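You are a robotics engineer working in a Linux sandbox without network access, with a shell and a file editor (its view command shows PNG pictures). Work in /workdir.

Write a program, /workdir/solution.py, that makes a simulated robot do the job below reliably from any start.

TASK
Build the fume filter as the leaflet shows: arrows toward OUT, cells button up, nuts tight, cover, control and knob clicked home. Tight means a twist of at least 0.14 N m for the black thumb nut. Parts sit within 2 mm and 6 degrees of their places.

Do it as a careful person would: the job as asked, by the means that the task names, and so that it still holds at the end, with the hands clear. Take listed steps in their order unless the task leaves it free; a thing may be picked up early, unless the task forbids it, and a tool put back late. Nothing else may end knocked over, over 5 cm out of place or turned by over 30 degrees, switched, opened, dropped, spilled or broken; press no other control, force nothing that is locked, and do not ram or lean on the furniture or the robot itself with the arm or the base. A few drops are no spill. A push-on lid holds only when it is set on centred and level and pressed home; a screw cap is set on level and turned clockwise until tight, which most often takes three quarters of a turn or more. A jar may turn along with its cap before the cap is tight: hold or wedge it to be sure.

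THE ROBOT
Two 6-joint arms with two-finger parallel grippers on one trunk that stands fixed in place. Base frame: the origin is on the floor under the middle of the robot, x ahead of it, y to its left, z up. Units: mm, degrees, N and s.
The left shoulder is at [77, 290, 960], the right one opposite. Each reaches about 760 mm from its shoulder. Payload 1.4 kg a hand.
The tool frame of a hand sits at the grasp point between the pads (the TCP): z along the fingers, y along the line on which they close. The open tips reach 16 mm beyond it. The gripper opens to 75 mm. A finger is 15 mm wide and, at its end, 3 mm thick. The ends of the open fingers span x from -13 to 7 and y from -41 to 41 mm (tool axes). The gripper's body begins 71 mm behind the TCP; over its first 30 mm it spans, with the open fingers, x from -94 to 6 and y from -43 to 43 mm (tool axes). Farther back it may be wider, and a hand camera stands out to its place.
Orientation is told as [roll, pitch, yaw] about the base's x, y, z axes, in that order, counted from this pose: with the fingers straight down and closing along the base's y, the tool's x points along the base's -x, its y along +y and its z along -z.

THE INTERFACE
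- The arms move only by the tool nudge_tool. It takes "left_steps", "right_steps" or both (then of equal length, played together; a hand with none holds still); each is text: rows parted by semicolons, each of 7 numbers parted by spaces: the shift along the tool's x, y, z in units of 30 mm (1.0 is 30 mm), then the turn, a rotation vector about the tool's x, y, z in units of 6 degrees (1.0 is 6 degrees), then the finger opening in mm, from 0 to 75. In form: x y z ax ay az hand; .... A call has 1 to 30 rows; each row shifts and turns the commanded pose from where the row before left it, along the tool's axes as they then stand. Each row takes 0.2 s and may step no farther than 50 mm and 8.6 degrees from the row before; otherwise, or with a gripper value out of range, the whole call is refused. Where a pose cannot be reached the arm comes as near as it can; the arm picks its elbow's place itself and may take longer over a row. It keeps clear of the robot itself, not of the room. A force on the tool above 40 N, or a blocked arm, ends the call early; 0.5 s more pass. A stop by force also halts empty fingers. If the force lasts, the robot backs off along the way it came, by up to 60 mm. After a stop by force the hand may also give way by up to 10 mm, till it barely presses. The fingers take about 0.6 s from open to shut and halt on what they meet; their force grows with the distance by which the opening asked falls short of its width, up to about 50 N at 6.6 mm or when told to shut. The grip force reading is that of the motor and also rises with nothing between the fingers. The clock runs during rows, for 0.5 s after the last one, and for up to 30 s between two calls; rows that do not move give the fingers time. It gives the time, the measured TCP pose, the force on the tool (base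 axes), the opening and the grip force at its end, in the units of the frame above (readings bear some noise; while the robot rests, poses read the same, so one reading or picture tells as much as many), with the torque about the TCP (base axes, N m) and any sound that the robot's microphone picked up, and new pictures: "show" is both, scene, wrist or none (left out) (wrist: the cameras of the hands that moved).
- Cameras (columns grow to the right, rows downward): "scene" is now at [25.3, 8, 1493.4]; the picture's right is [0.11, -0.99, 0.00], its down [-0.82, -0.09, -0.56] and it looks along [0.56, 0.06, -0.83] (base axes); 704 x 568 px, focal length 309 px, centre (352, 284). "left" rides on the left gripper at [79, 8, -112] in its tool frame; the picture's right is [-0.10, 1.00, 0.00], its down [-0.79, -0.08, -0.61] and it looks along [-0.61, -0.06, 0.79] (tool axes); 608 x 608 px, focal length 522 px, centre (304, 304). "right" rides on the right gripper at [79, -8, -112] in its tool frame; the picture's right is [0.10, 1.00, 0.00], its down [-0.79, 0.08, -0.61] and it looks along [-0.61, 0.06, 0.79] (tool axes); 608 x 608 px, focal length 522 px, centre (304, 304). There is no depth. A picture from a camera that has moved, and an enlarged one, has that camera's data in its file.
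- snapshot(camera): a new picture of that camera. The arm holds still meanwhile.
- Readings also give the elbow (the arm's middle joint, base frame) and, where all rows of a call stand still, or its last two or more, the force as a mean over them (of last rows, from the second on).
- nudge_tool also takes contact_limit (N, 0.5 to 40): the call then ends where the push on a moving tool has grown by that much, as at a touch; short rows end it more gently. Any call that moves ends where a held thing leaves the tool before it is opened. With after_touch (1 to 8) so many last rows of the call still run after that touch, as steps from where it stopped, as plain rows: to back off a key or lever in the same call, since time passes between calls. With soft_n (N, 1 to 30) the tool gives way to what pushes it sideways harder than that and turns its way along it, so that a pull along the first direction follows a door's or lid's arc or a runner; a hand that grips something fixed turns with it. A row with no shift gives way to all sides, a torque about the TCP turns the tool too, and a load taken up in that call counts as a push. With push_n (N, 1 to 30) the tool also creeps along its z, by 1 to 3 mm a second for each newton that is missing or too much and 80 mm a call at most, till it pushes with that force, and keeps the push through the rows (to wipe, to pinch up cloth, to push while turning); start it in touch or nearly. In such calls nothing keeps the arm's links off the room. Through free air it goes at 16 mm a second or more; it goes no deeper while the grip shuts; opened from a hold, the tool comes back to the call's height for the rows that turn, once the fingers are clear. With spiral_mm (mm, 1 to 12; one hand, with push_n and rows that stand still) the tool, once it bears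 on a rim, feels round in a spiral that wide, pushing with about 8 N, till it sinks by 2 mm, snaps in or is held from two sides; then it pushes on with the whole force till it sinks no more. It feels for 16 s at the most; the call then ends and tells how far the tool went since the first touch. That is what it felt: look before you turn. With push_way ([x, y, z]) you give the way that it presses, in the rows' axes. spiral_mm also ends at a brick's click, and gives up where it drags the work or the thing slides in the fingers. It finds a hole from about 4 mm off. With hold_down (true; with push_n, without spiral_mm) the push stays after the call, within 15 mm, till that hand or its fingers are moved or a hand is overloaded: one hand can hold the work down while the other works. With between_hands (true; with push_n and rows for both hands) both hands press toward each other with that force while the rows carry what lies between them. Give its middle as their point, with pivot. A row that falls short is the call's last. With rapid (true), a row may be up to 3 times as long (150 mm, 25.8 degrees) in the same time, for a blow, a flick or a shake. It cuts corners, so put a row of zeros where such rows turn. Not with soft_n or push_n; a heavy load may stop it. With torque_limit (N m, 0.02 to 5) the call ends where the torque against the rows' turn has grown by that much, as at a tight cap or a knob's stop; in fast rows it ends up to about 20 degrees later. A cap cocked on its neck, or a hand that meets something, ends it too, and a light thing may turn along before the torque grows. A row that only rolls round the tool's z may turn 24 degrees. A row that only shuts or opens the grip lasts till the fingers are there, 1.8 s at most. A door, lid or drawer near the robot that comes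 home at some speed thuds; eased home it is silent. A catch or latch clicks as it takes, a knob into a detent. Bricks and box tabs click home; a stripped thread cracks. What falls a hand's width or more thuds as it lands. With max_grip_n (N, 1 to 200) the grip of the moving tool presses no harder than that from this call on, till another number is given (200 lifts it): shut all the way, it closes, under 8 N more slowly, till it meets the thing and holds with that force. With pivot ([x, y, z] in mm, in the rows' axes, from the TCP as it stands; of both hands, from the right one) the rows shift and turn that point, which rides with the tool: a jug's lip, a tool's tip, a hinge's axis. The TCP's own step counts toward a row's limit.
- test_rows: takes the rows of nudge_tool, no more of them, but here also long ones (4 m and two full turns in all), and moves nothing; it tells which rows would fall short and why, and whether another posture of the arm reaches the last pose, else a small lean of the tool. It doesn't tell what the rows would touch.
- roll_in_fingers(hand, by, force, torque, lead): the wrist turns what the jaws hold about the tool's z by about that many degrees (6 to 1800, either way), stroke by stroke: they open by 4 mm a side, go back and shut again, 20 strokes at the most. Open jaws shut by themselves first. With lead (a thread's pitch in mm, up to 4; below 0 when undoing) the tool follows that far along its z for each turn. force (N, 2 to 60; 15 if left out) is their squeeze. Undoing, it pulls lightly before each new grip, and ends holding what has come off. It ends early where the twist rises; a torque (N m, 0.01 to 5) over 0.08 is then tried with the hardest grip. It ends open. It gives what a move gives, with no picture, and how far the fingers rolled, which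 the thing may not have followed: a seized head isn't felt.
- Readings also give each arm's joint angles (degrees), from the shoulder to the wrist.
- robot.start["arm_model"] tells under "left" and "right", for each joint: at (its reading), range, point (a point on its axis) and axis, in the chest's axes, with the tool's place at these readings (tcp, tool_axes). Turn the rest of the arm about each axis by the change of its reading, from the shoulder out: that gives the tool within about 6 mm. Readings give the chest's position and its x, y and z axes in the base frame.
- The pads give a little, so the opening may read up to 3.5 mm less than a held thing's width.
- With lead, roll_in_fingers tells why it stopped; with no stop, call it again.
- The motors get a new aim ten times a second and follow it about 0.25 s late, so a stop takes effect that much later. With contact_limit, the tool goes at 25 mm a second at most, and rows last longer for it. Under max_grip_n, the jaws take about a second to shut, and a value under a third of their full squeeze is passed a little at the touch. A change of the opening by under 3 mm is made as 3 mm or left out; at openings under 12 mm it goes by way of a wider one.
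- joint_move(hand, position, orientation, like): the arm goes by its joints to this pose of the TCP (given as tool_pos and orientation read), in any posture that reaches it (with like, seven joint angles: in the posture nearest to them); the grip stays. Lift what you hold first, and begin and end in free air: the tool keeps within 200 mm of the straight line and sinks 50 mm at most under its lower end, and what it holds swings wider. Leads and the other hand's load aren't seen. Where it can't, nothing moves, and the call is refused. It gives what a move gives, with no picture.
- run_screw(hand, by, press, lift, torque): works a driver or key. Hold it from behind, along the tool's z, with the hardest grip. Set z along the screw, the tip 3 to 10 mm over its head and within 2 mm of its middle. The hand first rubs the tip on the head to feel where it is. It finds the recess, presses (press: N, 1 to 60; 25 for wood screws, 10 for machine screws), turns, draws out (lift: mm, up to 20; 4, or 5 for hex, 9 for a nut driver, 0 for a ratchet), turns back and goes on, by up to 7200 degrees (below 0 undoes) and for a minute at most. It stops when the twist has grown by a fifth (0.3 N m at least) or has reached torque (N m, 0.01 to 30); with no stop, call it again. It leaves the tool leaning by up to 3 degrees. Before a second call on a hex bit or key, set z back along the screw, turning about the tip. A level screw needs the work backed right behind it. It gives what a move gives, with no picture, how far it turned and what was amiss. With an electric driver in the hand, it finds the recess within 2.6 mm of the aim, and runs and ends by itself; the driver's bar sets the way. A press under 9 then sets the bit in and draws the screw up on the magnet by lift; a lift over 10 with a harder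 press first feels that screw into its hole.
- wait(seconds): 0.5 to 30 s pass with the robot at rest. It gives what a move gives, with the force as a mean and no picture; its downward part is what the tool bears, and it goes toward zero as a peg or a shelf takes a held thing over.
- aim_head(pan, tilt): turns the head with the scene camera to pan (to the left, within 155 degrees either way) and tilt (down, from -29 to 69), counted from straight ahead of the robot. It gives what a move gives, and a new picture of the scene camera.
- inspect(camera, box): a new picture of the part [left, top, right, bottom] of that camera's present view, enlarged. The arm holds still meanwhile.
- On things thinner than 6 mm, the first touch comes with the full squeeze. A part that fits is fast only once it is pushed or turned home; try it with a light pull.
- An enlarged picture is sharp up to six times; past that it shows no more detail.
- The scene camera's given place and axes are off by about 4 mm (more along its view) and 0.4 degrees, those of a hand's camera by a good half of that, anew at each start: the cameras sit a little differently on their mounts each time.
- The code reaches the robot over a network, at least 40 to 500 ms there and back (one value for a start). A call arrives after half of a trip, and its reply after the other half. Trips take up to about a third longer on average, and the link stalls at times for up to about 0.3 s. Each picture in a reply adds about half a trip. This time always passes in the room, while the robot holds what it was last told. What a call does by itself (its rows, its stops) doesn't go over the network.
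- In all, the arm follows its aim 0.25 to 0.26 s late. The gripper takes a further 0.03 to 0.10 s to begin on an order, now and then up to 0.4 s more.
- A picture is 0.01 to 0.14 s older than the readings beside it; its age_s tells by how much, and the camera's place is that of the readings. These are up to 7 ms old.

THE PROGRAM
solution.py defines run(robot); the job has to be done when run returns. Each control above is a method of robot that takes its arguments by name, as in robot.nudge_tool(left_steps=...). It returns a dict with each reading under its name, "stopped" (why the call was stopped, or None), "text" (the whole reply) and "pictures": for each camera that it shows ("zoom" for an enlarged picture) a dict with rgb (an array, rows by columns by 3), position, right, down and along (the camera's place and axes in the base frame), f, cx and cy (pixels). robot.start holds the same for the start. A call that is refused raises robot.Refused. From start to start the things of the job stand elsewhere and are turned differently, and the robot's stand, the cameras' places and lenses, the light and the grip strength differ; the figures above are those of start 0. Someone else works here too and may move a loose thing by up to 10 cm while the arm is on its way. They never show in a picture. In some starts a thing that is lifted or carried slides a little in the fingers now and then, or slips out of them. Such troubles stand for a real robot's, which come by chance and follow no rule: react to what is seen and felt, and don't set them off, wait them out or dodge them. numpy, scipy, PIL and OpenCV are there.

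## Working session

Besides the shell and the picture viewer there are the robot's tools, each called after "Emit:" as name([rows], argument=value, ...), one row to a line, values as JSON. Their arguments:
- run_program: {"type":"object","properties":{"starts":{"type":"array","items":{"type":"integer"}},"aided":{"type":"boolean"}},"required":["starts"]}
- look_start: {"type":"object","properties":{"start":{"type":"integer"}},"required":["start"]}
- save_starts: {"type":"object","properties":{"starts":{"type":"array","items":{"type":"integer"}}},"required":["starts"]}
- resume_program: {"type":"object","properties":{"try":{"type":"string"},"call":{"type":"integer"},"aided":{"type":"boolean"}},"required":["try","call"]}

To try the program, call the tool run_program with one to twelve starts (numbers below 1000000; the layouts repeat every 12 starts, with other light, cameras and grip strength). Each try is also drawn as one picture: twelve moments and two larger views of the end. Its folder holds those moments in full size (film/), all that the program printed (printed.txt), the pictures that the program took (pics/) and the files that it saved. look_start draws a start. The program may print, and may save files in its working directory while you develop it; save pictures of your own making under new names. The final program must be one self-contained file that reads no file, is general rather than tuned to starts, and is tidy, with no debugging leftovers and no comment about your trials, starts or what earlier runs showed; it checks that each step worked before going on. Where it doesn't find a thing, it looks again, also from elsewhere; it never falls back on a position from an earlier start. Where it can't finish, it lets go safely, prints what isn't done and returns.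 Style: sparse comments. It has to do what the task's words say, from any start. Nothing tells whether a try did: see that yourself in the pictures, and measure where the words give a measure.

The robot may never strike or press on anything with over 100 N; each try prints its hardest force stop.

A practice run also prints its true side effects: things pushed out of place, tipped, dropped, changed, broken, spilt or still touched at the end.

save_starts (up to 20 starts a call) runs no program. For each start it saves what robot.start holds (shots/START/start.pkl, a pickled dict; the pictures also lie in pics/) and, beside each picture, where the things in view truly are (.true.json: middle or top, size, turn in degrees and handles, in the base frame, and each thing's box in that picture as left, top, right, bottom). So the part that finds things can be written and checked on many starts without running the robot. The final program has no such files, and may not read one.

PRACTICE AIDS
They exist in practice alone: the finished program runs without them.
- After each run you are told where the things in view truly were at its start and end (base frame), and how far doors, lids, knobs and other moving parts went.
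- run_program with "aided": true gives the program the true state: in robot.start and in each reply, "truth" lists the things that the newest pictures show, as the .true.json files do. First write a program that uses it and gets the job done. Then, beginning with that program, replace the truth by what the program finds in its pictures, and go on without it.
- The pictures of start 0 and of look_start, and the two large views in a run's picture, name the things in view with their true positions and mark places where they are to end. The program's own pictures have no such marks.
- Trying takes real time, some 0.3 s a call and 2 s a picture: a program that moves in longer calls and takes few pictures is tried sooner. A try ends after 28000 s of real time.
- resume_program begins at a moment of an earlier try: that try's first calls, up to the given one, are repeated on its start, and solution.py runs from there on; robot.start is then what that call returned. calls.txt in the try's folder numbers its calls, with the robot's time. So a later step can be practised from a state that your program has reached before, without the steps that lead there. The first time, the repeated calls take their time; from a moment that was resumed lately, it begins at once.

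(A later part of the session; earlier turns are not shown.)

```bash
cd /workdir; cat src/f_bench.py src/g_plan.py
```

```text
# ---------------------------------------------------------------- knowing the bench

KIT = (BASE, HOOD, COVER, PLEATED, DUST, CARBON, CARBON, KNOB, CELL, CELL, RING, RING, CONTROL, FAN,
       GRILLE, GRILLE, NUT, NUT)
GRID = np.dstack(np.meshgrid(np.arange(200, 900, 5.0), np.arange(-620, 620, 5.0), indexing='ij'))
SURE = 0.85
# how freely a fit may shift (mm) and turn (degrees) a part
SEATED, GUIDED = (0.4, 0.4, 0.3, 0.4, 0.4, 0.6), (0.15, 0.15, 3, 0.5, 0.5, 0.5)
ASKEW, HELD, LYING = (2, 2, 4, 3, 3, 3), (1.5, 0.3, 1.5, 0.7, 2.5, 0.7), (2.5, 2.5, 0.05, 0.05, 0.05, 2.5)


class Bench:
    """Keeps track of where every part is."""

    def __init__(self, robot):
        self.robot = robot
        self.arms = [Arm(robot, side) for side in ('left', 'right')]
        self.parts, self.base, self.room, self.whole, self.stale = [], None, None, None, False
        self.level = robot.start['chest position'][2] - 220

    @property
    def floor(self):
        return self.level + 100

    def loose(self, kind=None):
        return [p for p in self.parts if p.parent is None and p is not self.base and kind in (None, p.kind)]

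    def overview(self):
        """The bench as the head sees it, joined from two enlarged pictures."""
        whole = self.robot.snapshot(camera='scene')['pictures']['scene']
        view = self.whole = View(whole, Node(camera_frame(whole)))
        (_, bottom), (_, top), (middle, _) = view.project(np.array(
            [(240, 0, self.level), (820, 0, self.level + 50), (450, 30, self.level)]))[0]
        width = (bottom - top) * view.size[0] / view.size[1]
        a, b = (self.robot.inspect(camera='scene', box=[float(v) for v in (left, top, left + width, bottom)])
                ['pictures']['zoom'] for left in (middle - width, middle))
        return View({**a, 'rgb': np.hstack([a['rgb'], b['rgb']])}, Node(camera_frame(a)))

    def closeup(self, point, width):
        """An enlarged picture of the head camera, about width mm across."""
        u, depth = self.whole.project(point)
        half = width / 2 * self.whole.f / depth * self.whole.size / self.whole.size[0]
        u = np.clip(u, half, self.whole.size - half)
        picture = self.robot.inspect(camera='scene', box=np.r_[u - half, u + half].tolist())['pictures']['zoom']
        return View(picture, Node(camera_frame(picture)))

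    def survey(self):
        for arm in self.arms:
            arm.park(self.floor)
        if self.base is None:
            self.robot.aim_head(pan=0, tilt=54)
        view = self.overview()
        hands = [n for arm in self.arms for n in arm.body() + [arm.camera]]
        finder = Finder(view, self.level, hands)
        if self.base is None:
            self.base = finder.find(BASE, [], False)
            if self.base is None:
                raise Changed('the base is not to be seen')
            fit([view], [self.base], {self.base: (15, 15, 15, 0.05, 0.05, 2)}, hands, (1.5, 1, 1, 0.7, 0.7, 0.5))
            finder.level = self.level = self.base.T[2, 3]
            self.parts = [self.base]
        else:
            self.follow_base(finder)
        self.recheck(finder)
        self.search(finder)
        for part in self.loose():
            view.orient(part, self.parts + hands)
        self.stale = False
        if self.room is None:
            self.map_table(finder)
        dbg.survey(self, view)  #D

    def follow_base(self, finder):
        """Finds the base again, with all that is built on it."""
        view, base, start = finder.view, self.base, self.base.T
        built = [p for p in self.parts if base in p.chain()]
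        others, results = built + finder.arms, []
        for yaw, reach in [(0, 4)] + [(a, 48) for a in range(-24, 25, 4)] + [(None, 4)]:
            if yaw is None and not (found := finder.find(BASE, [], False)):
                break
            base.T = found.T if yaw is None else start @ turn(2, yaw)
            u, n = (np.vstack([view.normals(p, view.contour(p, others))[k] for p in built])[::2] for k in (1, 2))
            middle = view.project(base.T[:3, 3])[0] + view.best_shift(u, n, reach)[0]
            base.T = frame(base.T[:3, :3], view.on_level(middle, self.level))
            fit([view], built, {base: (5, 5, 0.05, 0.05, 0.05, 4)}, others, (3, 2, 1.5, 1, 0.7, 0.7))
            shares, counts = np.array([view.support(p, others, 1.0) for p in built]).T
            results.append((shares @ counts / (counts.sum() + 1), base.T))
            dbg.say('  base?', yaw, results[-1][0], offset(start, base.T)) if yaw == 0 else None  #D
            if results[0][0] > 0.6:
                break
        base.T = max(results, key=lambda r: r[0])[1]

    def recheck(self, finder):
        """Forgets the loose parts that are gone from their places."""
        for part in self.loose():
            trial = Part(part.kind, part.T)
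            others = [p for p in self.parts if p is not part]
            if len(finder.view.contour(part, others + finder.arms)) < 0.4 * len(finder.view.contour(part, [])):
                continue
            fit([finder.view], [trial], {trial: (3, 3, 0.05, 0.1, 0.1, 3)}, others + finder.arms, (2, 1.5, 1, 0.7))
            if finder.merit(trial, finder.paint(part.kind.colour), others) < 0.55:
                self.parts.remove(part)
            elif norm(offset(part.T, trial.T)) > 4:
                part.T = trial.T

    def missing(self):
        kinds = list(KIT)
        for part in self.parts:
            kinds.remove(part.kind)
        return kinds

    def search(self, finder):
        """At first all parts stand upright. What turns up later may have fallen, and is looked at more closely."""
        if self.room is None:
            for kind in self.missing():
                if part := finder.find(kind, self.parts, False):
                    self.parts.append(part)
        for kind in self.missing():
            refuted = []
            while len(refuted) < 3 and (rough := finder.find(kind, self.parts + refuted, True)):
                near = Finder(self.closeup(rough.T[:3, 3], 330), self.level, finder.arms)
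                part = near.find(kind, self.parts, True)
                dbg.say('  refound', kind.name, rough.T[:3, 3], rough.T[2, :3], rough.merit, part and (part.T[:3, 3], part.T[2, :3], round(float(part.merit), 2)))  #D
                if part and part.merit > SURE:
                    self.parts.append(part)
                    near.view.orient(part, self.parts + finder.arms)
                    break
                refuted.append(rough)

    def map_table(self, finder):
        """For each point of the grid, how far it is from the table's edge and from things that are not parts."""
        u, _ = finder.view.project(np.dstack([GRID, np.full(GRID.shape[:2], self.level)]))
        top = (finder.table > 0.5) | (swell(covered(finder.view, self.parts), 6) > 0)
        top = cv2.remap(top.astype(np.uint8), u.astype(np.float32), None, cv2.INTER_NEAREST)
        self.room = 5 * cv2.distanceTransform(cv2.medianBlur(top, 3), cv2.DIST_L2, 5)

    def room_at(self, P):
        i, j = np.clip((P[..., :2] - GRID[0, 0]) / 5 + 0.5, 0, np.array(self.room.shape) - 1).astype(int).T
        return self.room[i, j]

    # looking with a hand

    def align(self, view, arm, seen, others, reach, rolls):
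        """Turns the hand's pose about its camera till the parts lie roughly on their pictures."""
        C, back, trials = arm.camera.world, inv(arm.camera.T), []
        edges = [(p, view.contour(p, others)) for p in seen]
        for roll in rolls:
            arm.hand.T = C @ turn(2, roll) @ back
            u, n = (np.vstack([view.normals(p, E)[k] for p, E in edges]) for k in (1, 2))
            some = slice(None, None, len(u) // 400 + 1)
            miss, score = view.best_shift(u[some], n[some], reach)
            miss = miss / view.f / DEG
            trials.append((score, C @ turn(2, roll) @ turn(0, miss[1]) @ turn(1, -miss[0]) @ back))
        arm.hand.T = max(trials, key=lambda t: t[0])[1]

    def freedom(self, part, arm):
        if part is arm.load:
            return HELD
        return SEATED if part.seat is not None else ASKEW if part.parent else LYING

    def best_of(self, view, part, guesses, freedom, others):
        """Fits the part from each guess and keeps the pose that the picture bears out best."""
        results = []
        for part.T in guesses:
            fit([view], [part], {part: freedom}, others, (3, 2, 1.5, 1, 0.7, 0.5))
            share, count = view.support(part, others)
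            results.append((share * count / (count + 8), part.T))
        part.T = max(results, key=lambda r: r[0])[1]

    def height(self, view, part, seat, others):
        """How high over its seat the picture shows the part; infinite if it is not in its guide.
        The part is left as it is seen."""
        parent, found = part.parent, part.world
        part.attach(self.base)
        self.best_of(view, part, [raised(seat, h) for h in (0, 3, 6, 10, 15, 20)], GUIDED, others)
        share, miss = view.support(part, others)[0], offset(seat, part.T)
        dbg.say('   sits', share, miss)  #D
        guided = share >= 0.4 and norm(miss[:2]) < 1.8 and norm(miss[3:5]) < 4
        if not guided:
            self.best_of(view, part, [inv(self.base.world) @ found, part.T], ASKEW, others)
        part.attach(parent)
        return miss[2] if guided else np.inf

    def check_load(self, view, arm, others):
        """Finds how the load sits in the fingers, in case it has slid."""
        load = arm.load
        self.best_of(view, load, [arm.anchor], HELD, others)
        if view.support(load, others)[0] < 0.6:
            slides = itertools.product((0, -7, 7), (0,), (0, -8, 8, 16), (0,), (0, -12, 12, -25, 25), (0,))
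            self.best_of(view, load, [moved(arm.anchor, np.array(x)) for x in slides], HELD, others)
        if norm(offset(arm.anchor, load.T)) > 4:
            arm.anchor = load.T

    def catch(self, view, part, others):
        """Searches the surroundings for a part on the table whose outline has not found its picture."""
        share, count = view.support(part, others)
        if share > 0.6 or count < 15:
            return False
        _, u, n, depth = view.normals(part, view.contour(part, others))
        miss, _ = view.best_shift(u, n, int(9 * view.f / depth.mean()))
        guess = frame(part.T[:3, :3], view.on_level(view.project(part.T[:3, 3])[0] + miss, part.T[2, 3]))
        self.best_of(view, part, [part.T] + [moved(guess, np.r_[[0] * 5, a]) for a in (0, -5, 5)], LYING, others)
        return view.support(part, others)[0] > share + 0.15

    def look(self, arm, target, around=None):
        """Measures the hand, its load and the parts in view against each other."""
        view, load = arm.view(), arm.load
        doubt = arm.expect()
        others = self.parts + arm.body()
        seen = [p for p in self.parts if p in (target, load) or len(view.contour(p, others)) > 10
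                and view.project(p.world[:3, 3])[0][1] < 0.72 * view.size[1]]
        prior = {n: n.T for n in seen + [arm.hand]} | {p: p.seat for p in seen if p.seat is not None}
        if load:
            self.check_load(view, arm, others)
            prior[load] = arm.anchor
        unsure = bool(np.trace(doubt[3:, 3:]) > 1.5)
        if fixed := [p for p in seen if p is not load]:
            self.align(view, arm, fixed, others, *((72, (-4, -2, 0, 2, 4)) if unsure else (36, (-2, 0, 2))))
        free = {arm.hand: doubt} | {p: self.freedom(p, arm) for p in seen}
        C = fit([view], seen, free, others, (4, 3, 3) * unsure + (2.5, 2, 1.5, 1, 0.7, 0.5), prior)
        loose = [p for p in seen if p in self.loose()]
        if any([self.catch(view, p, others) for p in loose]):
            C = fit([view], seen, free, others, (1.5, 1, 1, 0.7, 0.7, 0.5), prior)
        support = {p: view.support(p, others) for p in seen}
        dbg.look(self, arm, [view], seen, others, support, prior)  #D
        gone = [p for p, (share, count) in support.items()
                if (share < 0.35 if p in (target, load) else share < 0.2 and count > 30 and not p.vouched)]
        for part in gone:
            self.stale = part.vouched = True
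        if gone := [p for p in gone if load is None or p in (target, load, self.base)]:
            for node, T in prior.items():
                node.T = T
            if target in gone and target not in (load, self.base):
                self.parts.remove(target)
            raise Changed(f'the {gone[0].kind.name} is not where it was')
        arm.learn(C[arm.hand])
        if around is not None:
            view = arm.view(around, 100)
            before = {n: n.T for n in seen + [arm.hand]}  #D
            C = fit([view], seen, C, others, (0.6, 0.4, 0.3))
            dbg.look(self, arm, [view], seen, others, {target: view.support(target, others)}, before)  #D
            arm.learn(C[arm.hand])
        for part in set(loose) - {target}:
            if support[part][0] < 0.7 or support[part][1] < 30 or norm(part.T[:2, 3] - arm.hand.T[:2, 3]) > 200:
                part.T = prior[part]
        if target in loose and view.orient(target, others):
            raise Changed(f'the {target.kind.name} faces another way')
        return view
# ---------------------------------------------------------------- choosing grips and places

LEANS, STEEP = (0, 10, 20, 30, 36, 41, 45, 49, 53), -0.57
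WALL = -460  # the wrists keep left of this, as the bench stands in a corner


class Grasp:
    """T is the hand's pose in the part's frame."""

    def __init__(self, T, width, cost):
        self.T, self.width, self.cost = T, width, cost


def upness(kind, T):
    """1 for a part that stands upright, 0 on its side, -1 on its head."""
    return max((T @ twin)[2, 2] for twin in kind.twins)


def rightings(part):
    """Quarter turns toward upright, each left short by as much as the part will tip by itself."""
    T, size, turns = levelled(part.world), part.kind.size, []
    k = abs(T[2, :3]).argmax()
    for axis, sign in itertools.product({0, 1, 2} - {k}, (1, -1)):
        if upness(part.kind, T @ turn(axis, 90 * sign)) > upness(part.kind, T) + 0.5:
            short = min(25, 0.45 * bearing((size[3 - k - axis], size[k])))
            turns.append(turn(axis, sign * (90 - short)))
    return turns


def grasps(part):
    """The ways to take a part from above as it lies."""
    kind, axes = part.kind, np.eye(3)
    k = abs(part.world[2, :3]).argmax()
    up = axes[k] * np.sign(part.world[2, k])
    spins = kind is BASE or kind.is_round and k == 2
    middle, half = kind.handle
    ways = [turn(2, a)[:3, 0] for a in range(0, 360, 15)] if spins else [s * a for a in axes for s in (1, -1)]
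    bite = kind.bite if k == 2 or kind in PANELS and k == 1 else min(2 * half[k] - 1.5, half[k] + 6, 16)
    for across in (w for w in ways if abs(w @ up) < 0.5):
        along = np.cross(up, across)
        width, length = (2 * half[0], 0) if spins else (2 * abs(across) @ half, abs(along) @ half)
        slides = (0, 0.5, -0.5, 1, -1) if length > 16 else (0,) if upness(kind, part.world) > 0.9 else (0, 1, -1)
        for lean, sign, slide in itertools.product(LEANS, (1, -1), slides) if width < 62 else ():
            if lean or sign > 0:
                R = frame(np.c_[along, across, -up]) @ turn(1, sign * lean)
                low = (apply(R, [(-6, 0, TIP), (7, 0, TIP)]) @ up).min()
                side = slide * (length - 7 if length > 16 else 2.5) - apply(R, (0, 0, TIP - 5)) @ along
                R[:3, 3] = middle + along * side + up * (half[k] - bite - low)
                yield Grasp(R, width, lean / 12 + abs(slide) + 2 * (k == 2 and width > 40))


def gap(a, b, within=25.0):
    """About how far two placed shapes are apart."""
    T = inv(b.world) @ a.world
    if norm(apply(T, a.shape.mid) - b.shape.mid) > a.shape.radius + b.shape.radius + within:
        return within
    return min(b.shape.distance(apply(T, a.shape.edges[::2, :3]), within).min(),
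               a.shape.distance(apply(inv(T), b.shape.edges[::2, :3]), within).min())


def strain(arm, T, lift=40):
    """The cost of a hand's pose that is come down on from lift above; None if it is out of reach."""
    if T[2, 2] > STEEP or apply(T, (-44, 0, -300))[1] < WALL or not within(arm.joints(T, 0), -6):
        return None
    q, above = arm.joints(T), arm.joints(raised(T, lift))
    if not (within(q) and within(above)):
        return None
    return (q[5] / 70) ** 2 + ((q[4] - 90) / 35) ** 2 + (max(0, 65 - above[2]) / 16) ** 2 + max(0, above[3] - 76) / 5


def cost_of(plan):
    return plan.cost if plan else np.inf


class Planner(Bench):
    def clearance(self, arm, T, opening, parts, within=12.0):
        """The least room round the hand at T. The palm and the camera are given 8 mm more than the fingers."""
        least = within
        for piece, spare in zip(arm.body(T, opening), (0, 0, 8, 8)):
            for part in parts:
                least = min(least, gap(piece, part, within + spare) - spare)
            if spare:
                least = min(least, apply(piece.T, piece.shape.corners)[:, 2].min() - self.level - spare)
        return least

    def take_cost(self, arm, part, T, grasp):
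        """What it costs to take or leave the part at T with this grasp, and the opening to do it with."""
        hand = T @ grasp.T
        cost = strain(arm, hand)
        if cost is None or apply(hand, FINGERS[0].corners)[:, 2].min() < self.level + 0.7:
            return None
        if self.clearance(arm, hand, grasp.width + 12, [Node(T, shape=part.shape)]) < 1:
            return None
        others = [p for p in self.parts if p is not part]
        options = [(min(self.clearance(arm, hand, opening, others), (opening - grasp.width) / 2 + 2), opening)
                   for opening in {min(grasp.width + spare, 75) for spare in (9, 18)}]
        room, opening = max(options)
        return (cost + 14 / room - 1.2, opening) if room > 2.5 else None

    def seat_cost(self, arm, part, step, grasp):
        """The cheapest of the part's right poses on the base for this grasp: cost, seat, height of letting go."""
        if part.kind in PANELS and grasp.width > 40:
            return None
        others = [p for p in self.parts if p is not part]
        spins = range(0, 360, 15) if part.kind.is_round else (0,)
        options = []
        for seat in (step.seat @ turn(2, a) @ twin for a in spins for twin in part.kind.twins):
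            hand = self.base.world @ seat @ grasp.T
            if hand[2, 2] < -np.cos(step.lean * DEG) and (cost := strain(arm, hand, step.entry + 30)) is not None:
                options.append((cost, seat, hand))
        best = None
        for cost, seat, hand in sorted(options, key=lambda o: o[0]):
            if best and cost >= best[0]:
                break
            for lift in np.arange(0, step.drop + 0.1, 1.5):
                room = self.clearance(arm, raised(hand, lift), grasp.width + 6, others, 8)
                if room > 1.4:
                    total = cost + 6 / room - 0.75 * (lift == 0) - 3 * (lift > 0)
                    best = min(best or (np.inf,), (max(total, cost), seat, lift), key=lambda o: o[0])
                    break
        return best

    def takes(self, part, T):
        """Arms and grasps that reach the part at T, cheapest first by what is quickly told."""
        stand_in = Part(part.kind, T)
        options = [(g.cost + cost, arm, g) for g in grasps(stand_in) for arm in self.arms
                   if (cost := strain(arm, T @ g.T)) is not None]
        return sorted(options, key=lambda o: o[0])

    def direct(self, part, T, step):
        """The best way to bring the part from T to its seat in one grip, or None."""
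        best = None
        for rough, arm, grasp in self.takes(part, T):
            if best and rough >= best.cost - 0.5:
                break
            if (take := self.take_cost(arm, part, T, grasp)) and (put := self.seat_cost(arm, part, step, grasp)):
                cost = grasp.cost + take[0] + put[0]
                if best is None or cost < best.cost:
                    best = SimpleNamespace(cost=cost, arm=arm, grasp=grasp, opening=take[1], seat=put[1], lift=put[2])
        return best

    def spots(self, part, avoid=()):
        """Free places on the table near the robot, the best first."""
        P = GRID[::3, ::3].reshape(-1, 2)
        P = np.c_[P, np.full(len(P), self.level + 5)]
        radius = norm(part.kind.size[:2] if upness(part.kind, part.world) > 0.9 else part.kind.size) / 2
        room = self.room_at(P) - 25
        for other in [p for p in self.parts if p is not part] + list(avoid):
            room = np.minimum(room, other.shape.distance(apply(inv(other.world), P), 150.0))
        room -= radius
        far = np.hypot(P[:, 0] - 60, abs(P[:, 1]) - 300)
        cost = norm(P - part.world[:3, 3], axis=1) / 150 + abs(far - 380) / 60 - np.minimum(room, 45) / 12
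        chosen = []
        for k in np.argsort(cost):
            if room[k] > 12 and -370 < P[k, 1] < 480 and all(norm(P[k] - c) > 60 for c in chosen):
                chosen.append(P[k])
        return chosen[:10]

    def places(self, part, avoid=(), turns=(np.eye(4),)):
        """Ranked poses in which the part could lie on the free places, after one of the turns."""
        return [(0.3 * k, resting(part.kind, turn(2, yaw) @ levelled(part.world) @ A, x, y, self.level))
                for k, (x, y, _) in enumerate(self.spots(part, avoid)) for yaw in range(0, 360, 30) for A in turns]

    def detour(self, part, places, onward=lambda T: 2):
        """The best way to set the part down on one of the places. onward: what it costs to go on from there."""
        later, best, tried = {}, None, 0
        for rough, arm, grasp in self.takes(part, part.world):
            if best and (rough >= best.cost - 2 or tried > 5):
                break
            if all((T @ grasp.T)[2, 2] > STEEP for _, T in places[:4]):
                continue
            if not (take := self.take_cost(arm, part, part.world, grasp)):
                continue
            tried += 1
            options = [(grasp.cost + take[0] + rank + cost, k) for k, (rank, T) in enumerate(places)
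                       if (cost := strain(arm, T @ grasp.T)) is not None]
            for cost, k in sorted(options)[:25]:
                if best and cost >= best.cost - 2:
                    break
                T = places[k][1]
                if put := self.take_cost(arm, part, T, grasp):
                    later[k] = later[k] if k in later else onward(T)
                    if (cost := cost + later[k]) < cost_of(best):
                        best = SimpleNamespace(cost=cost, arm=arm, grasp=grasp, opening=take[1], T=T, release=put[1])
        return best

    def staging(self, part, step):
        """The best way to set the part down where it can be seated from."""
        return self.detour(part, self.places(part), lambda T: cost_of(self.direct(part, T, step)))

    def righting(self, part):
        """The best way to turn a fallen part a quarter toward upright, or else to lay it where that can be done."""
        turns, now = rightings(part), levelled(part.world)
        useful = [g for g in grasps(part) if any((now @ A @ g.T)[2, 2] < STEEP for A in turns)]

        def onward(T):
            options = [(g.cost + cost, arm, g) for g in useful for arm in self.arms
                       if (T @ g.T)[2, 0] < 0 and (cost := strain(arm, T @ g.T)) is not None]
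            return next((cost for cost, arm, g in sorted(options, key=lambda o: o[0])[:12]
                         if self.take_cost(arm, part, T, g)), np.inf)

        return self.detour(part, self.places(part, turns=turns)) or self.detour(part, self.places(part), onward)

    def obstacles(self, part):
        """The fewest loose parts that keep a hand from this one, and the room which that hand needs."""
        fixed = [p for p in self.parts if p not in self.loose() and p is not part]
        options = []
        for rough, arm, grasp in self.takes(part, part.world)[:40]:
            hand = part.world @ grasp.T
            if self.clearance(arm, hand, grasp.width + 12, fixed) > 3:
                found = [p for p in self.loose() if p is not part
                         and self.clearance(arm, hand, grasp.width + 12, [p]) < 5]
                if found:
                    options.append((rough + 4 * len(found), found, arm.body(hand, grasp.width + 12)))
        return min(options, key=lambda o: o[0])[1:] if options else ([], [])
```

```bash
cd /workdir; cat src/a_geo.py src/b_parts.py
```

```text
"""Builds the fume filter: finds the parts by colour and outline, brings the base within
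reach, and sets each part in by the hand cameras, checking every step."""
import itertools
from types import SimpleNamespace

import cv2
import numpy as np
from scipy.linalg import block_diag
from scipy.spatial import ConvexHull
from scipy.spatial.transform import Rotation

DEG = np.pi / 180
UP = np.array([0.0, 0.0, 1.0])
norm = np.linalg.norm


class Changed(Exception):
    """Things are not where they were thought to be."""


class Failed(Exception):
    """The job cannot be finished."""


# ---------------------------------------------------------------- frames

def frame(R=None, p=(0, 0, 0)):
    T = np.eye(4)
    if R is not None:
        T[:3, :3] = R
    T[:3, 3] = p
    return T


def shift(x, y, z):
    return frame(p=(x, y, z))


def turn(axis, degrees):
    i, j = (axis + 1) % 3, (axis + 2) % 3
    T = np.eye(4)
    T[i, i] = T[j, j] = np.cos(degrees * DEG)
    T[j, i] = np.sin(degrees * DEG)
    T[i, j] = -T[j, i]
    return T


def inv(T):
    return frame(T[:3, :3].T, -T[:3, :3].T @ T[:3, 3])


def apply(T, P):
    return np.asarray(P, float) @ T[:3, :3].T + T[:3, 3]


def moved(T, x):
    """T shifted by x[:3] and turned about its own origin by x[3:] (degrees, outer axes)."""
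    return frame(cv2.Rodrigues(np.asarray(x[3:], float) * DEG)[0] @ T[:3, :3], T[:3, 3] + x[:3])


def offset(A, B):
    """The x with moved(A, x) == B."""
    return np.r_[B[:3, 3] - A[:3, 3], Rotation.from_matrix(B[:3, :3] @ A[:3, :3].T).as_rotvec() / DEG]


def raised(T, h):
    return shift(0, 0, h) @ T


def levelled(T):
    """T turned by the least that makes one of its axes upright."""
    k = abs(T[2, :3]).argmax()
    up = T[:3, k] * np.sign(T[2, k])
    axis = np.cross(up, UP)
    return moved(T, np.r_[0, 0, 0, axis * angle(up, UP) / (norm(axis) + 1e-12)])


def angle(a, b):
    return np.arccos(np.clip(a @ b / (norm(a) * norm(b)), -1, 1)) / DEG


def bearing(v):
    return np.arctan2(v[1], v[0]) / DEG


def wrap(a, period=360):
    return (a + period / 2) % period - period / 2


# ---------------------------------------------------------------- shapes

class Solid:
    """A convex piece. Its edge samples are rows of point, tangent, two face normals, sharpness."""

    def __init__(self, points, crease=0.5, step=2.5):
        hull = ConvexHull(points)
        eq = hull.equations
        self.corners = hull.points[hull.vertices]
        self.planes = np.unique(eq.round(5), axis=0)
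        self.mid = (self.corners.min(0) + self.corners.max(0)) / 2
        self.radius = norm(self.corners - self.mid, axis=1).max()
        rows = [np.zeros((0, 13))]
        for i, k in itertools.product(range(len(eq)), range(3)):
            j = hull.neighbors[i, k]
            fold = eq[i, :3] @ eq[j, :3]
            if j > i and fold < 0.9999:
                a, b = hull.points[np.delete(hull.simplices[i], k)]
                if norm(b - a) > 1.45 or fold < 0.95 and norm(b - a) > 0.5:
                    rows.append(stroke(a, b, eq[i, :3], eq[j, :3], fold < crease, step))
        self.edges = np.vstack(rows)


def stroke(a, b, n1=UP, n2=UP, sharp=True, step=2.5):
    a, b = np.array(a, float), np.array(b, float)
    n = max(1, round(norm(b - a) / step))
    rest = np.r_[(b - a) / norm(b - a), n1, n2, sharp]
    return np.c_[a + np.outer((np.arange(n) + 0.5) / n, b - a), np.tile(rest, (n, 1))]


def outline(points):
    return np.vstack([stroke(a, b) for a, b in zip(points, np.roll(points, 1, 0))])


def circle(r, z, x=0, y=0, n=32):
    a = np.arange(n) * 2 * np.pi / n
    return np.c_[x + 1.003 * r * np.cos(a), y + 1.003 * r * np.sin(a), np.full(n, z)]


def rect(w, d, z, x=0, y=0, r=0):
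    arc = np.linspace(0, 90, 4 if r > 2 else 2 if r else 1)
    return np.array([(x + sx * (w / 2 - r) + r * np.cos((a + 90 * k) * DEG),
                      y + sy * (d / 2 - r) + r * np.sin((a + 90 * k) * DEG), z)
                     for k, (sx, sy) in enumerate(((1, 1), (-1, 1), (-1, -1), (1, -1))) for a in arc])


def block(w, d, z0, z1, x=0, y=0, top=0, foot=0, r=0, **kw):
    levels = ((z0, foot), (z0 + foot, 0), (z1 - top, 0), (z1, top))
    return Solid(np.vstack([rect(w - 2 * c, d - 2 * c, z, x, y, max(r - c, 0)) for z, c in levels]), **kw)


def drum(r, z0, z1, x=0, y=0, top=0, foot=0, n=32, **kw):
    levels = ((z0, foot), (z0 + foot, 0), (z1 - top, 0), (z1, top))
    return Solid(np.vstack([circle(r - c, z, x, y, n) for z, c in levels]), **kw)


class Shape:
    def __init__(self, solids, marks=()):
        self.solids = solids
        self.edges = np.vstack([s.edges for s in solids] + list(marks))
        self.corners = np.vstack([s.corners for s in solids])
        self.low, self.high = self.corners.min(0), self.corners.max(0)
        self.mid = (self.low + self.high) / 2
        self.radius = norm(self.corners - self.mid, axis=1).max()

    def hides(self, eye, P, grow):
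        """Which of the points P lie behind the shape, swollen by grow, as seen from eye."""
        d = P - eye
        length = norm(d, axis=1)
        out = np.zeros(len(P), bool)

        def passing(piece, among):
            c = piece.mid - eye
            t = np.clip(d[among] @ c / length[among], 0, length[among])
            return among[c @ c - 2 * t * (d[among] @ c) / length[among] + t * t < (piece.radius + abs(grow)) ** 2]

        near = passing(self, np.arange(len(P)))
        for s in self.solids if len(near) else ():
            k = passing(s, near)
            rate = d[k] @ s.planes[:, :3].T
            t = (grow - s.planes[:, :3] @ eye - s.planes[:, 3]) / np.where(abs(rate) < 1e-9, 1e-9, rate)
            enter = np.where(rate <= -1e-9, t, 0).max(1)
            leave = np.where(rate > -1e-9, t, 1).min(1)
            out[k] |= enter < np.minimum(leave, 1)
        return out

    def distance(self, P, within=25.0):
        """A lower bound of each point's distance from the shape, cut off at within."""
        out = np.full(len(P), within)
        near = np.flatnonzero(((P > self.low - within) & (P < self.high + within)).all(1))
        for s in self.solids if len(near) else ():
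            out[near] = np.minimum(out[near], (P[near] @ s.planes[:, :3].T + s.planes[:, 3]).max(1))
        return out


class Node:
    """A frame that rides on its parent: a hand, a finger, a camera or a part."""

    def __init__(self, T, parent=None, shape=None, grow=-0.2):
        self.T, self.parent, self.shape, self.grow = T, parent, shape, grow

    @property
    def world(self):
        return self.T if self.parent is None else self.parent.world @ self.T

    def chain(self):
        return [self] + (self.parent.chain() if self.parent else [])

    def attach(self, parent):
        self.T = self.world if parent is None else inv(parent.world) @ self.world
        self.parent = parent


# ---------------------------------------------------------------- the kit

CHANNEL, POST, FLOOR, NUT_HOME = 10, 42, 6, 75.2
RIBS = (-66.3, -52.5, -36.7, -8.9, 9.9, 28.7, 52.5, 66.3)
SLOTS = [(a + b) / 2 for a, b in zip(RIBS, RIBS[1:])]
HOLDER, SOCKET = (-42, -47), (44, -46)


def base_shape():
    solids = [block(150, 126, 2, FLOOR, top=0.5, foot=0.3, r=6, step=4),
              block(56.1, 28.1, 5, 21, *HOLDER, top=0.3, r=1.4),
              block(35.4, 29.6, 5, 12.2, *SOCKET, top=0.8)]
    marks = [outline(rect(31, 24.9, 12.2, *SOCKET))]
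    for s in (1, -1):
        solids += [block(135.5, 4.4, 5, 27, 0, CHANNEL + s * 27.7, top=1.1, step=4),
                   drum(6, 5, 56.6, 0, CHANNEL + s * POST, top=0.6, n=20),
                   drum(3, 55, 80, 0, CHANNEL + s * POST, top=1.2, n=12)]
        solids += [block(2.8, 6.7, 5, 26, x, CHANNEL + s * 24.65, top=1.0, step=5) for x in RIBS]
        marks.append(outline(circle(9.3, 21, HOLDER[0] + 13 * s, HOLDER[1])))
    return Shape(solids, marks)


def panel_shape(t, corner=1.0):
    face = rect(50, 50, 0, r=corner)
    return Shape([Solid([(x, y, z) for x in (-t / 2, t / 2) for y, z, _ in face], crease=0.75)])


def hood_shape():
    solids = [block(136, 60, 6.5, 9.5, top=0.4), block(60, 14, 8, 23.5, top=1.5, r=2)]
    for s in (1, -1):
        solids += [block(136, 3, -23.5, 6.5, 0, s * 28.5), block(24, 25, 6.5, 9.5, 0, s * 41.5, r=1.5)]
    return Shape(solids, [outline(circle(3.5, 9.5, 0, s * POST, 16)) for s in (1, -1)])


class Badge:
    """A pattern on one face that tells poses with the same outline apart. rate judges the tones at its points."""

    def __init__(self, x, y, z, normal, turns, rate):
        self.points = np.stack(np.broadcast_arrays(x, y, z), -1).astype(float)
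        self.normal, self.turns, self.rate = np.array(normal), turns, rate


def agreement(tone, bright):
    tone, bright = tone.mean(-1), bright - bright.mean()
    return (tone * bright).mean() / (bright.std() * np.hypot(tone.std(), 0.05))


def stripes(tone):
    across, along = (tone.mean((k, 2)).std() for k in (0, 1))
    return (across - along) / (across + along + 0.03)


U, V = np.meshgrid(*[np.linspace(-1, 1, 15)] * 2)
ROLLS, FLIP = [turn(0, a) @ turn(2, b) for a in (0, 90, -90, 180) for b in (0, 180)], [np.eye(4), turn(0, 180)]
ARROW = abs(V) < np.where(U > -0.14, 0.82 - 0.78 * U, 0.37)
ARROWS = {t: Badge(0.42 * t * U, 9 * V, 25, UP, ROLLS, lambda tone: agreement(tone, ARROW)) for t in (20, 24)}
BARS = Badge(5, 12 * U, 12 * V, (1, 0, 0), ROLLS[:4], stripes)
BUTTON = Badge(4 * U, 4 * V, 17, UP, FLIP, lambda tone: 1 - abs(tone.mean((0, 1)) @ (-1.2, 2.4, -1.2)))
BORE = Badge(5.5 * U, 5.5 * V, -7, -UP, FLIP, lambda tone: agreement(tone, np.hypot(U, V) > 0.55))


class Kind:
    """axes: about which of x, y, z it may be turned half round and stay the same."""

    def __init__(self, name, shape, colour, axes='', is_round=False, squeeze=20, bite=11, handle=None, badge=None):
        self.name, self.shape, self.colour, self.is_round = name, shape, colour, is_round
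        self.squeeze, self.bite, self.badge = squeeze, bite, badge
        self.twins = [np.eye(4)] + [turn('xyz'.index(a), 180) for a in axes]
        self.size = shape.high - shape.low
        self.handle = np.array(handle or (shape.mid, self.size / 2), float)


BASE = Kind('base', base_shape(), 'grey', '', False, 50, 16, ((0, CHANNEL - POST, 42), (6, 6, 14.6)))
GRILLE = Kind('grille', panel_shape(10), 'slate', 'xyz', badge=BARS)
DUST = Kind('dust filter', panel_shape(12), 'green', 'xyz')
PLEATED = Kind('pleated filter', panel_shape(24), 'blue', badge=ARROWS[24])
CARBON = Kind('carbon cartridge', panel_shape(15), 'orange', 'xyz')
FAN = Kind('fan', panel_shape(20, 1.8), 'black', badge=ARROWS[20])
CELL = Kind('cell', Shape([drum(9, -17, 17, top=0.6, foot=0.6)], [outline(circle(7.6, 17, n=24))]),
            'purple', '', True, 25, 13, badge=BUTTON)
COVER = Kind('cell cover', Shape([block(53, 27, -12, 12, top=1, r=1.6)]), 'yellow', 'z', squeeze=30)
CONTROL = Kind('speed control', Shape([block(30, 24, -10, 10, top=0.8, foot=0.5, r=0.8),
                                       drum(5, 9, 11, n=16), drum(3, 10, 20, top=1, n=12)]),
               'navy', 'z', squeeze=30, bite=9, handle=((0, 0, 0), (15, 12, 10)))
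HOOD = Kind('hood', hood_shape(), 'teal', 'z', squeeze=45, handle=((0, 0, 16.5), (30, 7, 7)))
RING = Kind('damper ring', Shape([drum(9, -4, 4, top=0.5, foot=0.5)]), 'red', 'x', True, 12, 6)
NUT = Kind('thumb nut', Shape([drum(11, -6.5, 6.5, top=0.4, foot=0.4)], [outline(circle(4.2, 6.5, n=16))]),
           'black', 'x', True, bite=9)
KNOB = Kind('knob', Shape([drum(10.1, -7, 7, top=1.1, foot=0.3)]), 'orange', '', True, 30, 9, badge=BORE)
PLINTH = Shape([block(150, 126, 0, 80, r=6, step=4)])
PANELS = (GRILLE, DUST, PLEATED, CARBON, FAN)


class Step:
    """Heights over the seat. entry: where the part meets its guide. caught: from where it is not lifted again.
    grip: from where it has to be pressed. drop: from where it may be let go."""

    def __init__(self, kind, place, entry, grip=0, drop=0, lean=22, clicks=False, caught=None):
        self.kind, self.seat, self.entry, self.caught = kind, shift(*place), entry, caught or entry - 2.7
        self.grip, self.drop, self.lean, self.clicks = grip, drop, lean, clicks


STEPS = [Step(kind, (SLOTS[slot], CHANNEL, FLOOR + 25), 20, drop=14, lean=32)
         for kind, slot in ((GRILLE, 0), (GRILLE, 6), (DUST, 1), (PLEATED, 2), (CARBON, 3), (CARBON, 4), (FAN, 5))]
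STEPS += [Step(CELL, (HOLDER[0] + x, HOLDER[1], FLOOR + 17), 15) for x in (13, -13)]
STEPS += [Step(COVER, (*HOLDER, 33), 19, 2, clicks=True),
          Step(CONTROL, (*SOCKET, FLOOR + 10), 6.2, 1.5, clicks=True),
          Step(HOOD, (0, CHANNEL, 50.1), 29.5, lean=38, caught=18)]
STEPS += [Step(RING, (0, CHANNEL + y, 65), 19) for y in (POST, -POST)]
STEPS += [Step(NUT, (0, CHANNEL + y, 80.6), 5.9, lean=5) for y in (POST, -POST)]
STEPS += [Step(KNOB, (*SOCKET, 34), 9, 4, clicks=True)]


class Part(Node):
    def __init__(self, kind, T):
        super().__init__(T, None, kind.shape)
        self.kind, self.seat, self.vouched, self.twists = kind, None, False, []
        self.votes = [(0.0, A) for A in kind.badge.turns] if kind.badge else []


def resting(kind, R, x, y, table):
    """The pose of a part that lies on the table, turned by R."""
    T = frame(R[:3, :3], (x, y, table))
    return T if kind is BASE else raised(T, table - apply(T, kind.shape.corners)[:, 2].min())




def settled(kind, T, table):
    """Where a part comes to rest that is let go with its lowest edge on the table."""
    edge = kind.shape.corners[apply(T, kind.shape.corners)[:, 2].argmin()]
    x, y, _ = T[:3, 3] + apply(T, edge) - apply(levelled(T), edge)
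    return resting(kind, levelled(T), x, y, table)
```

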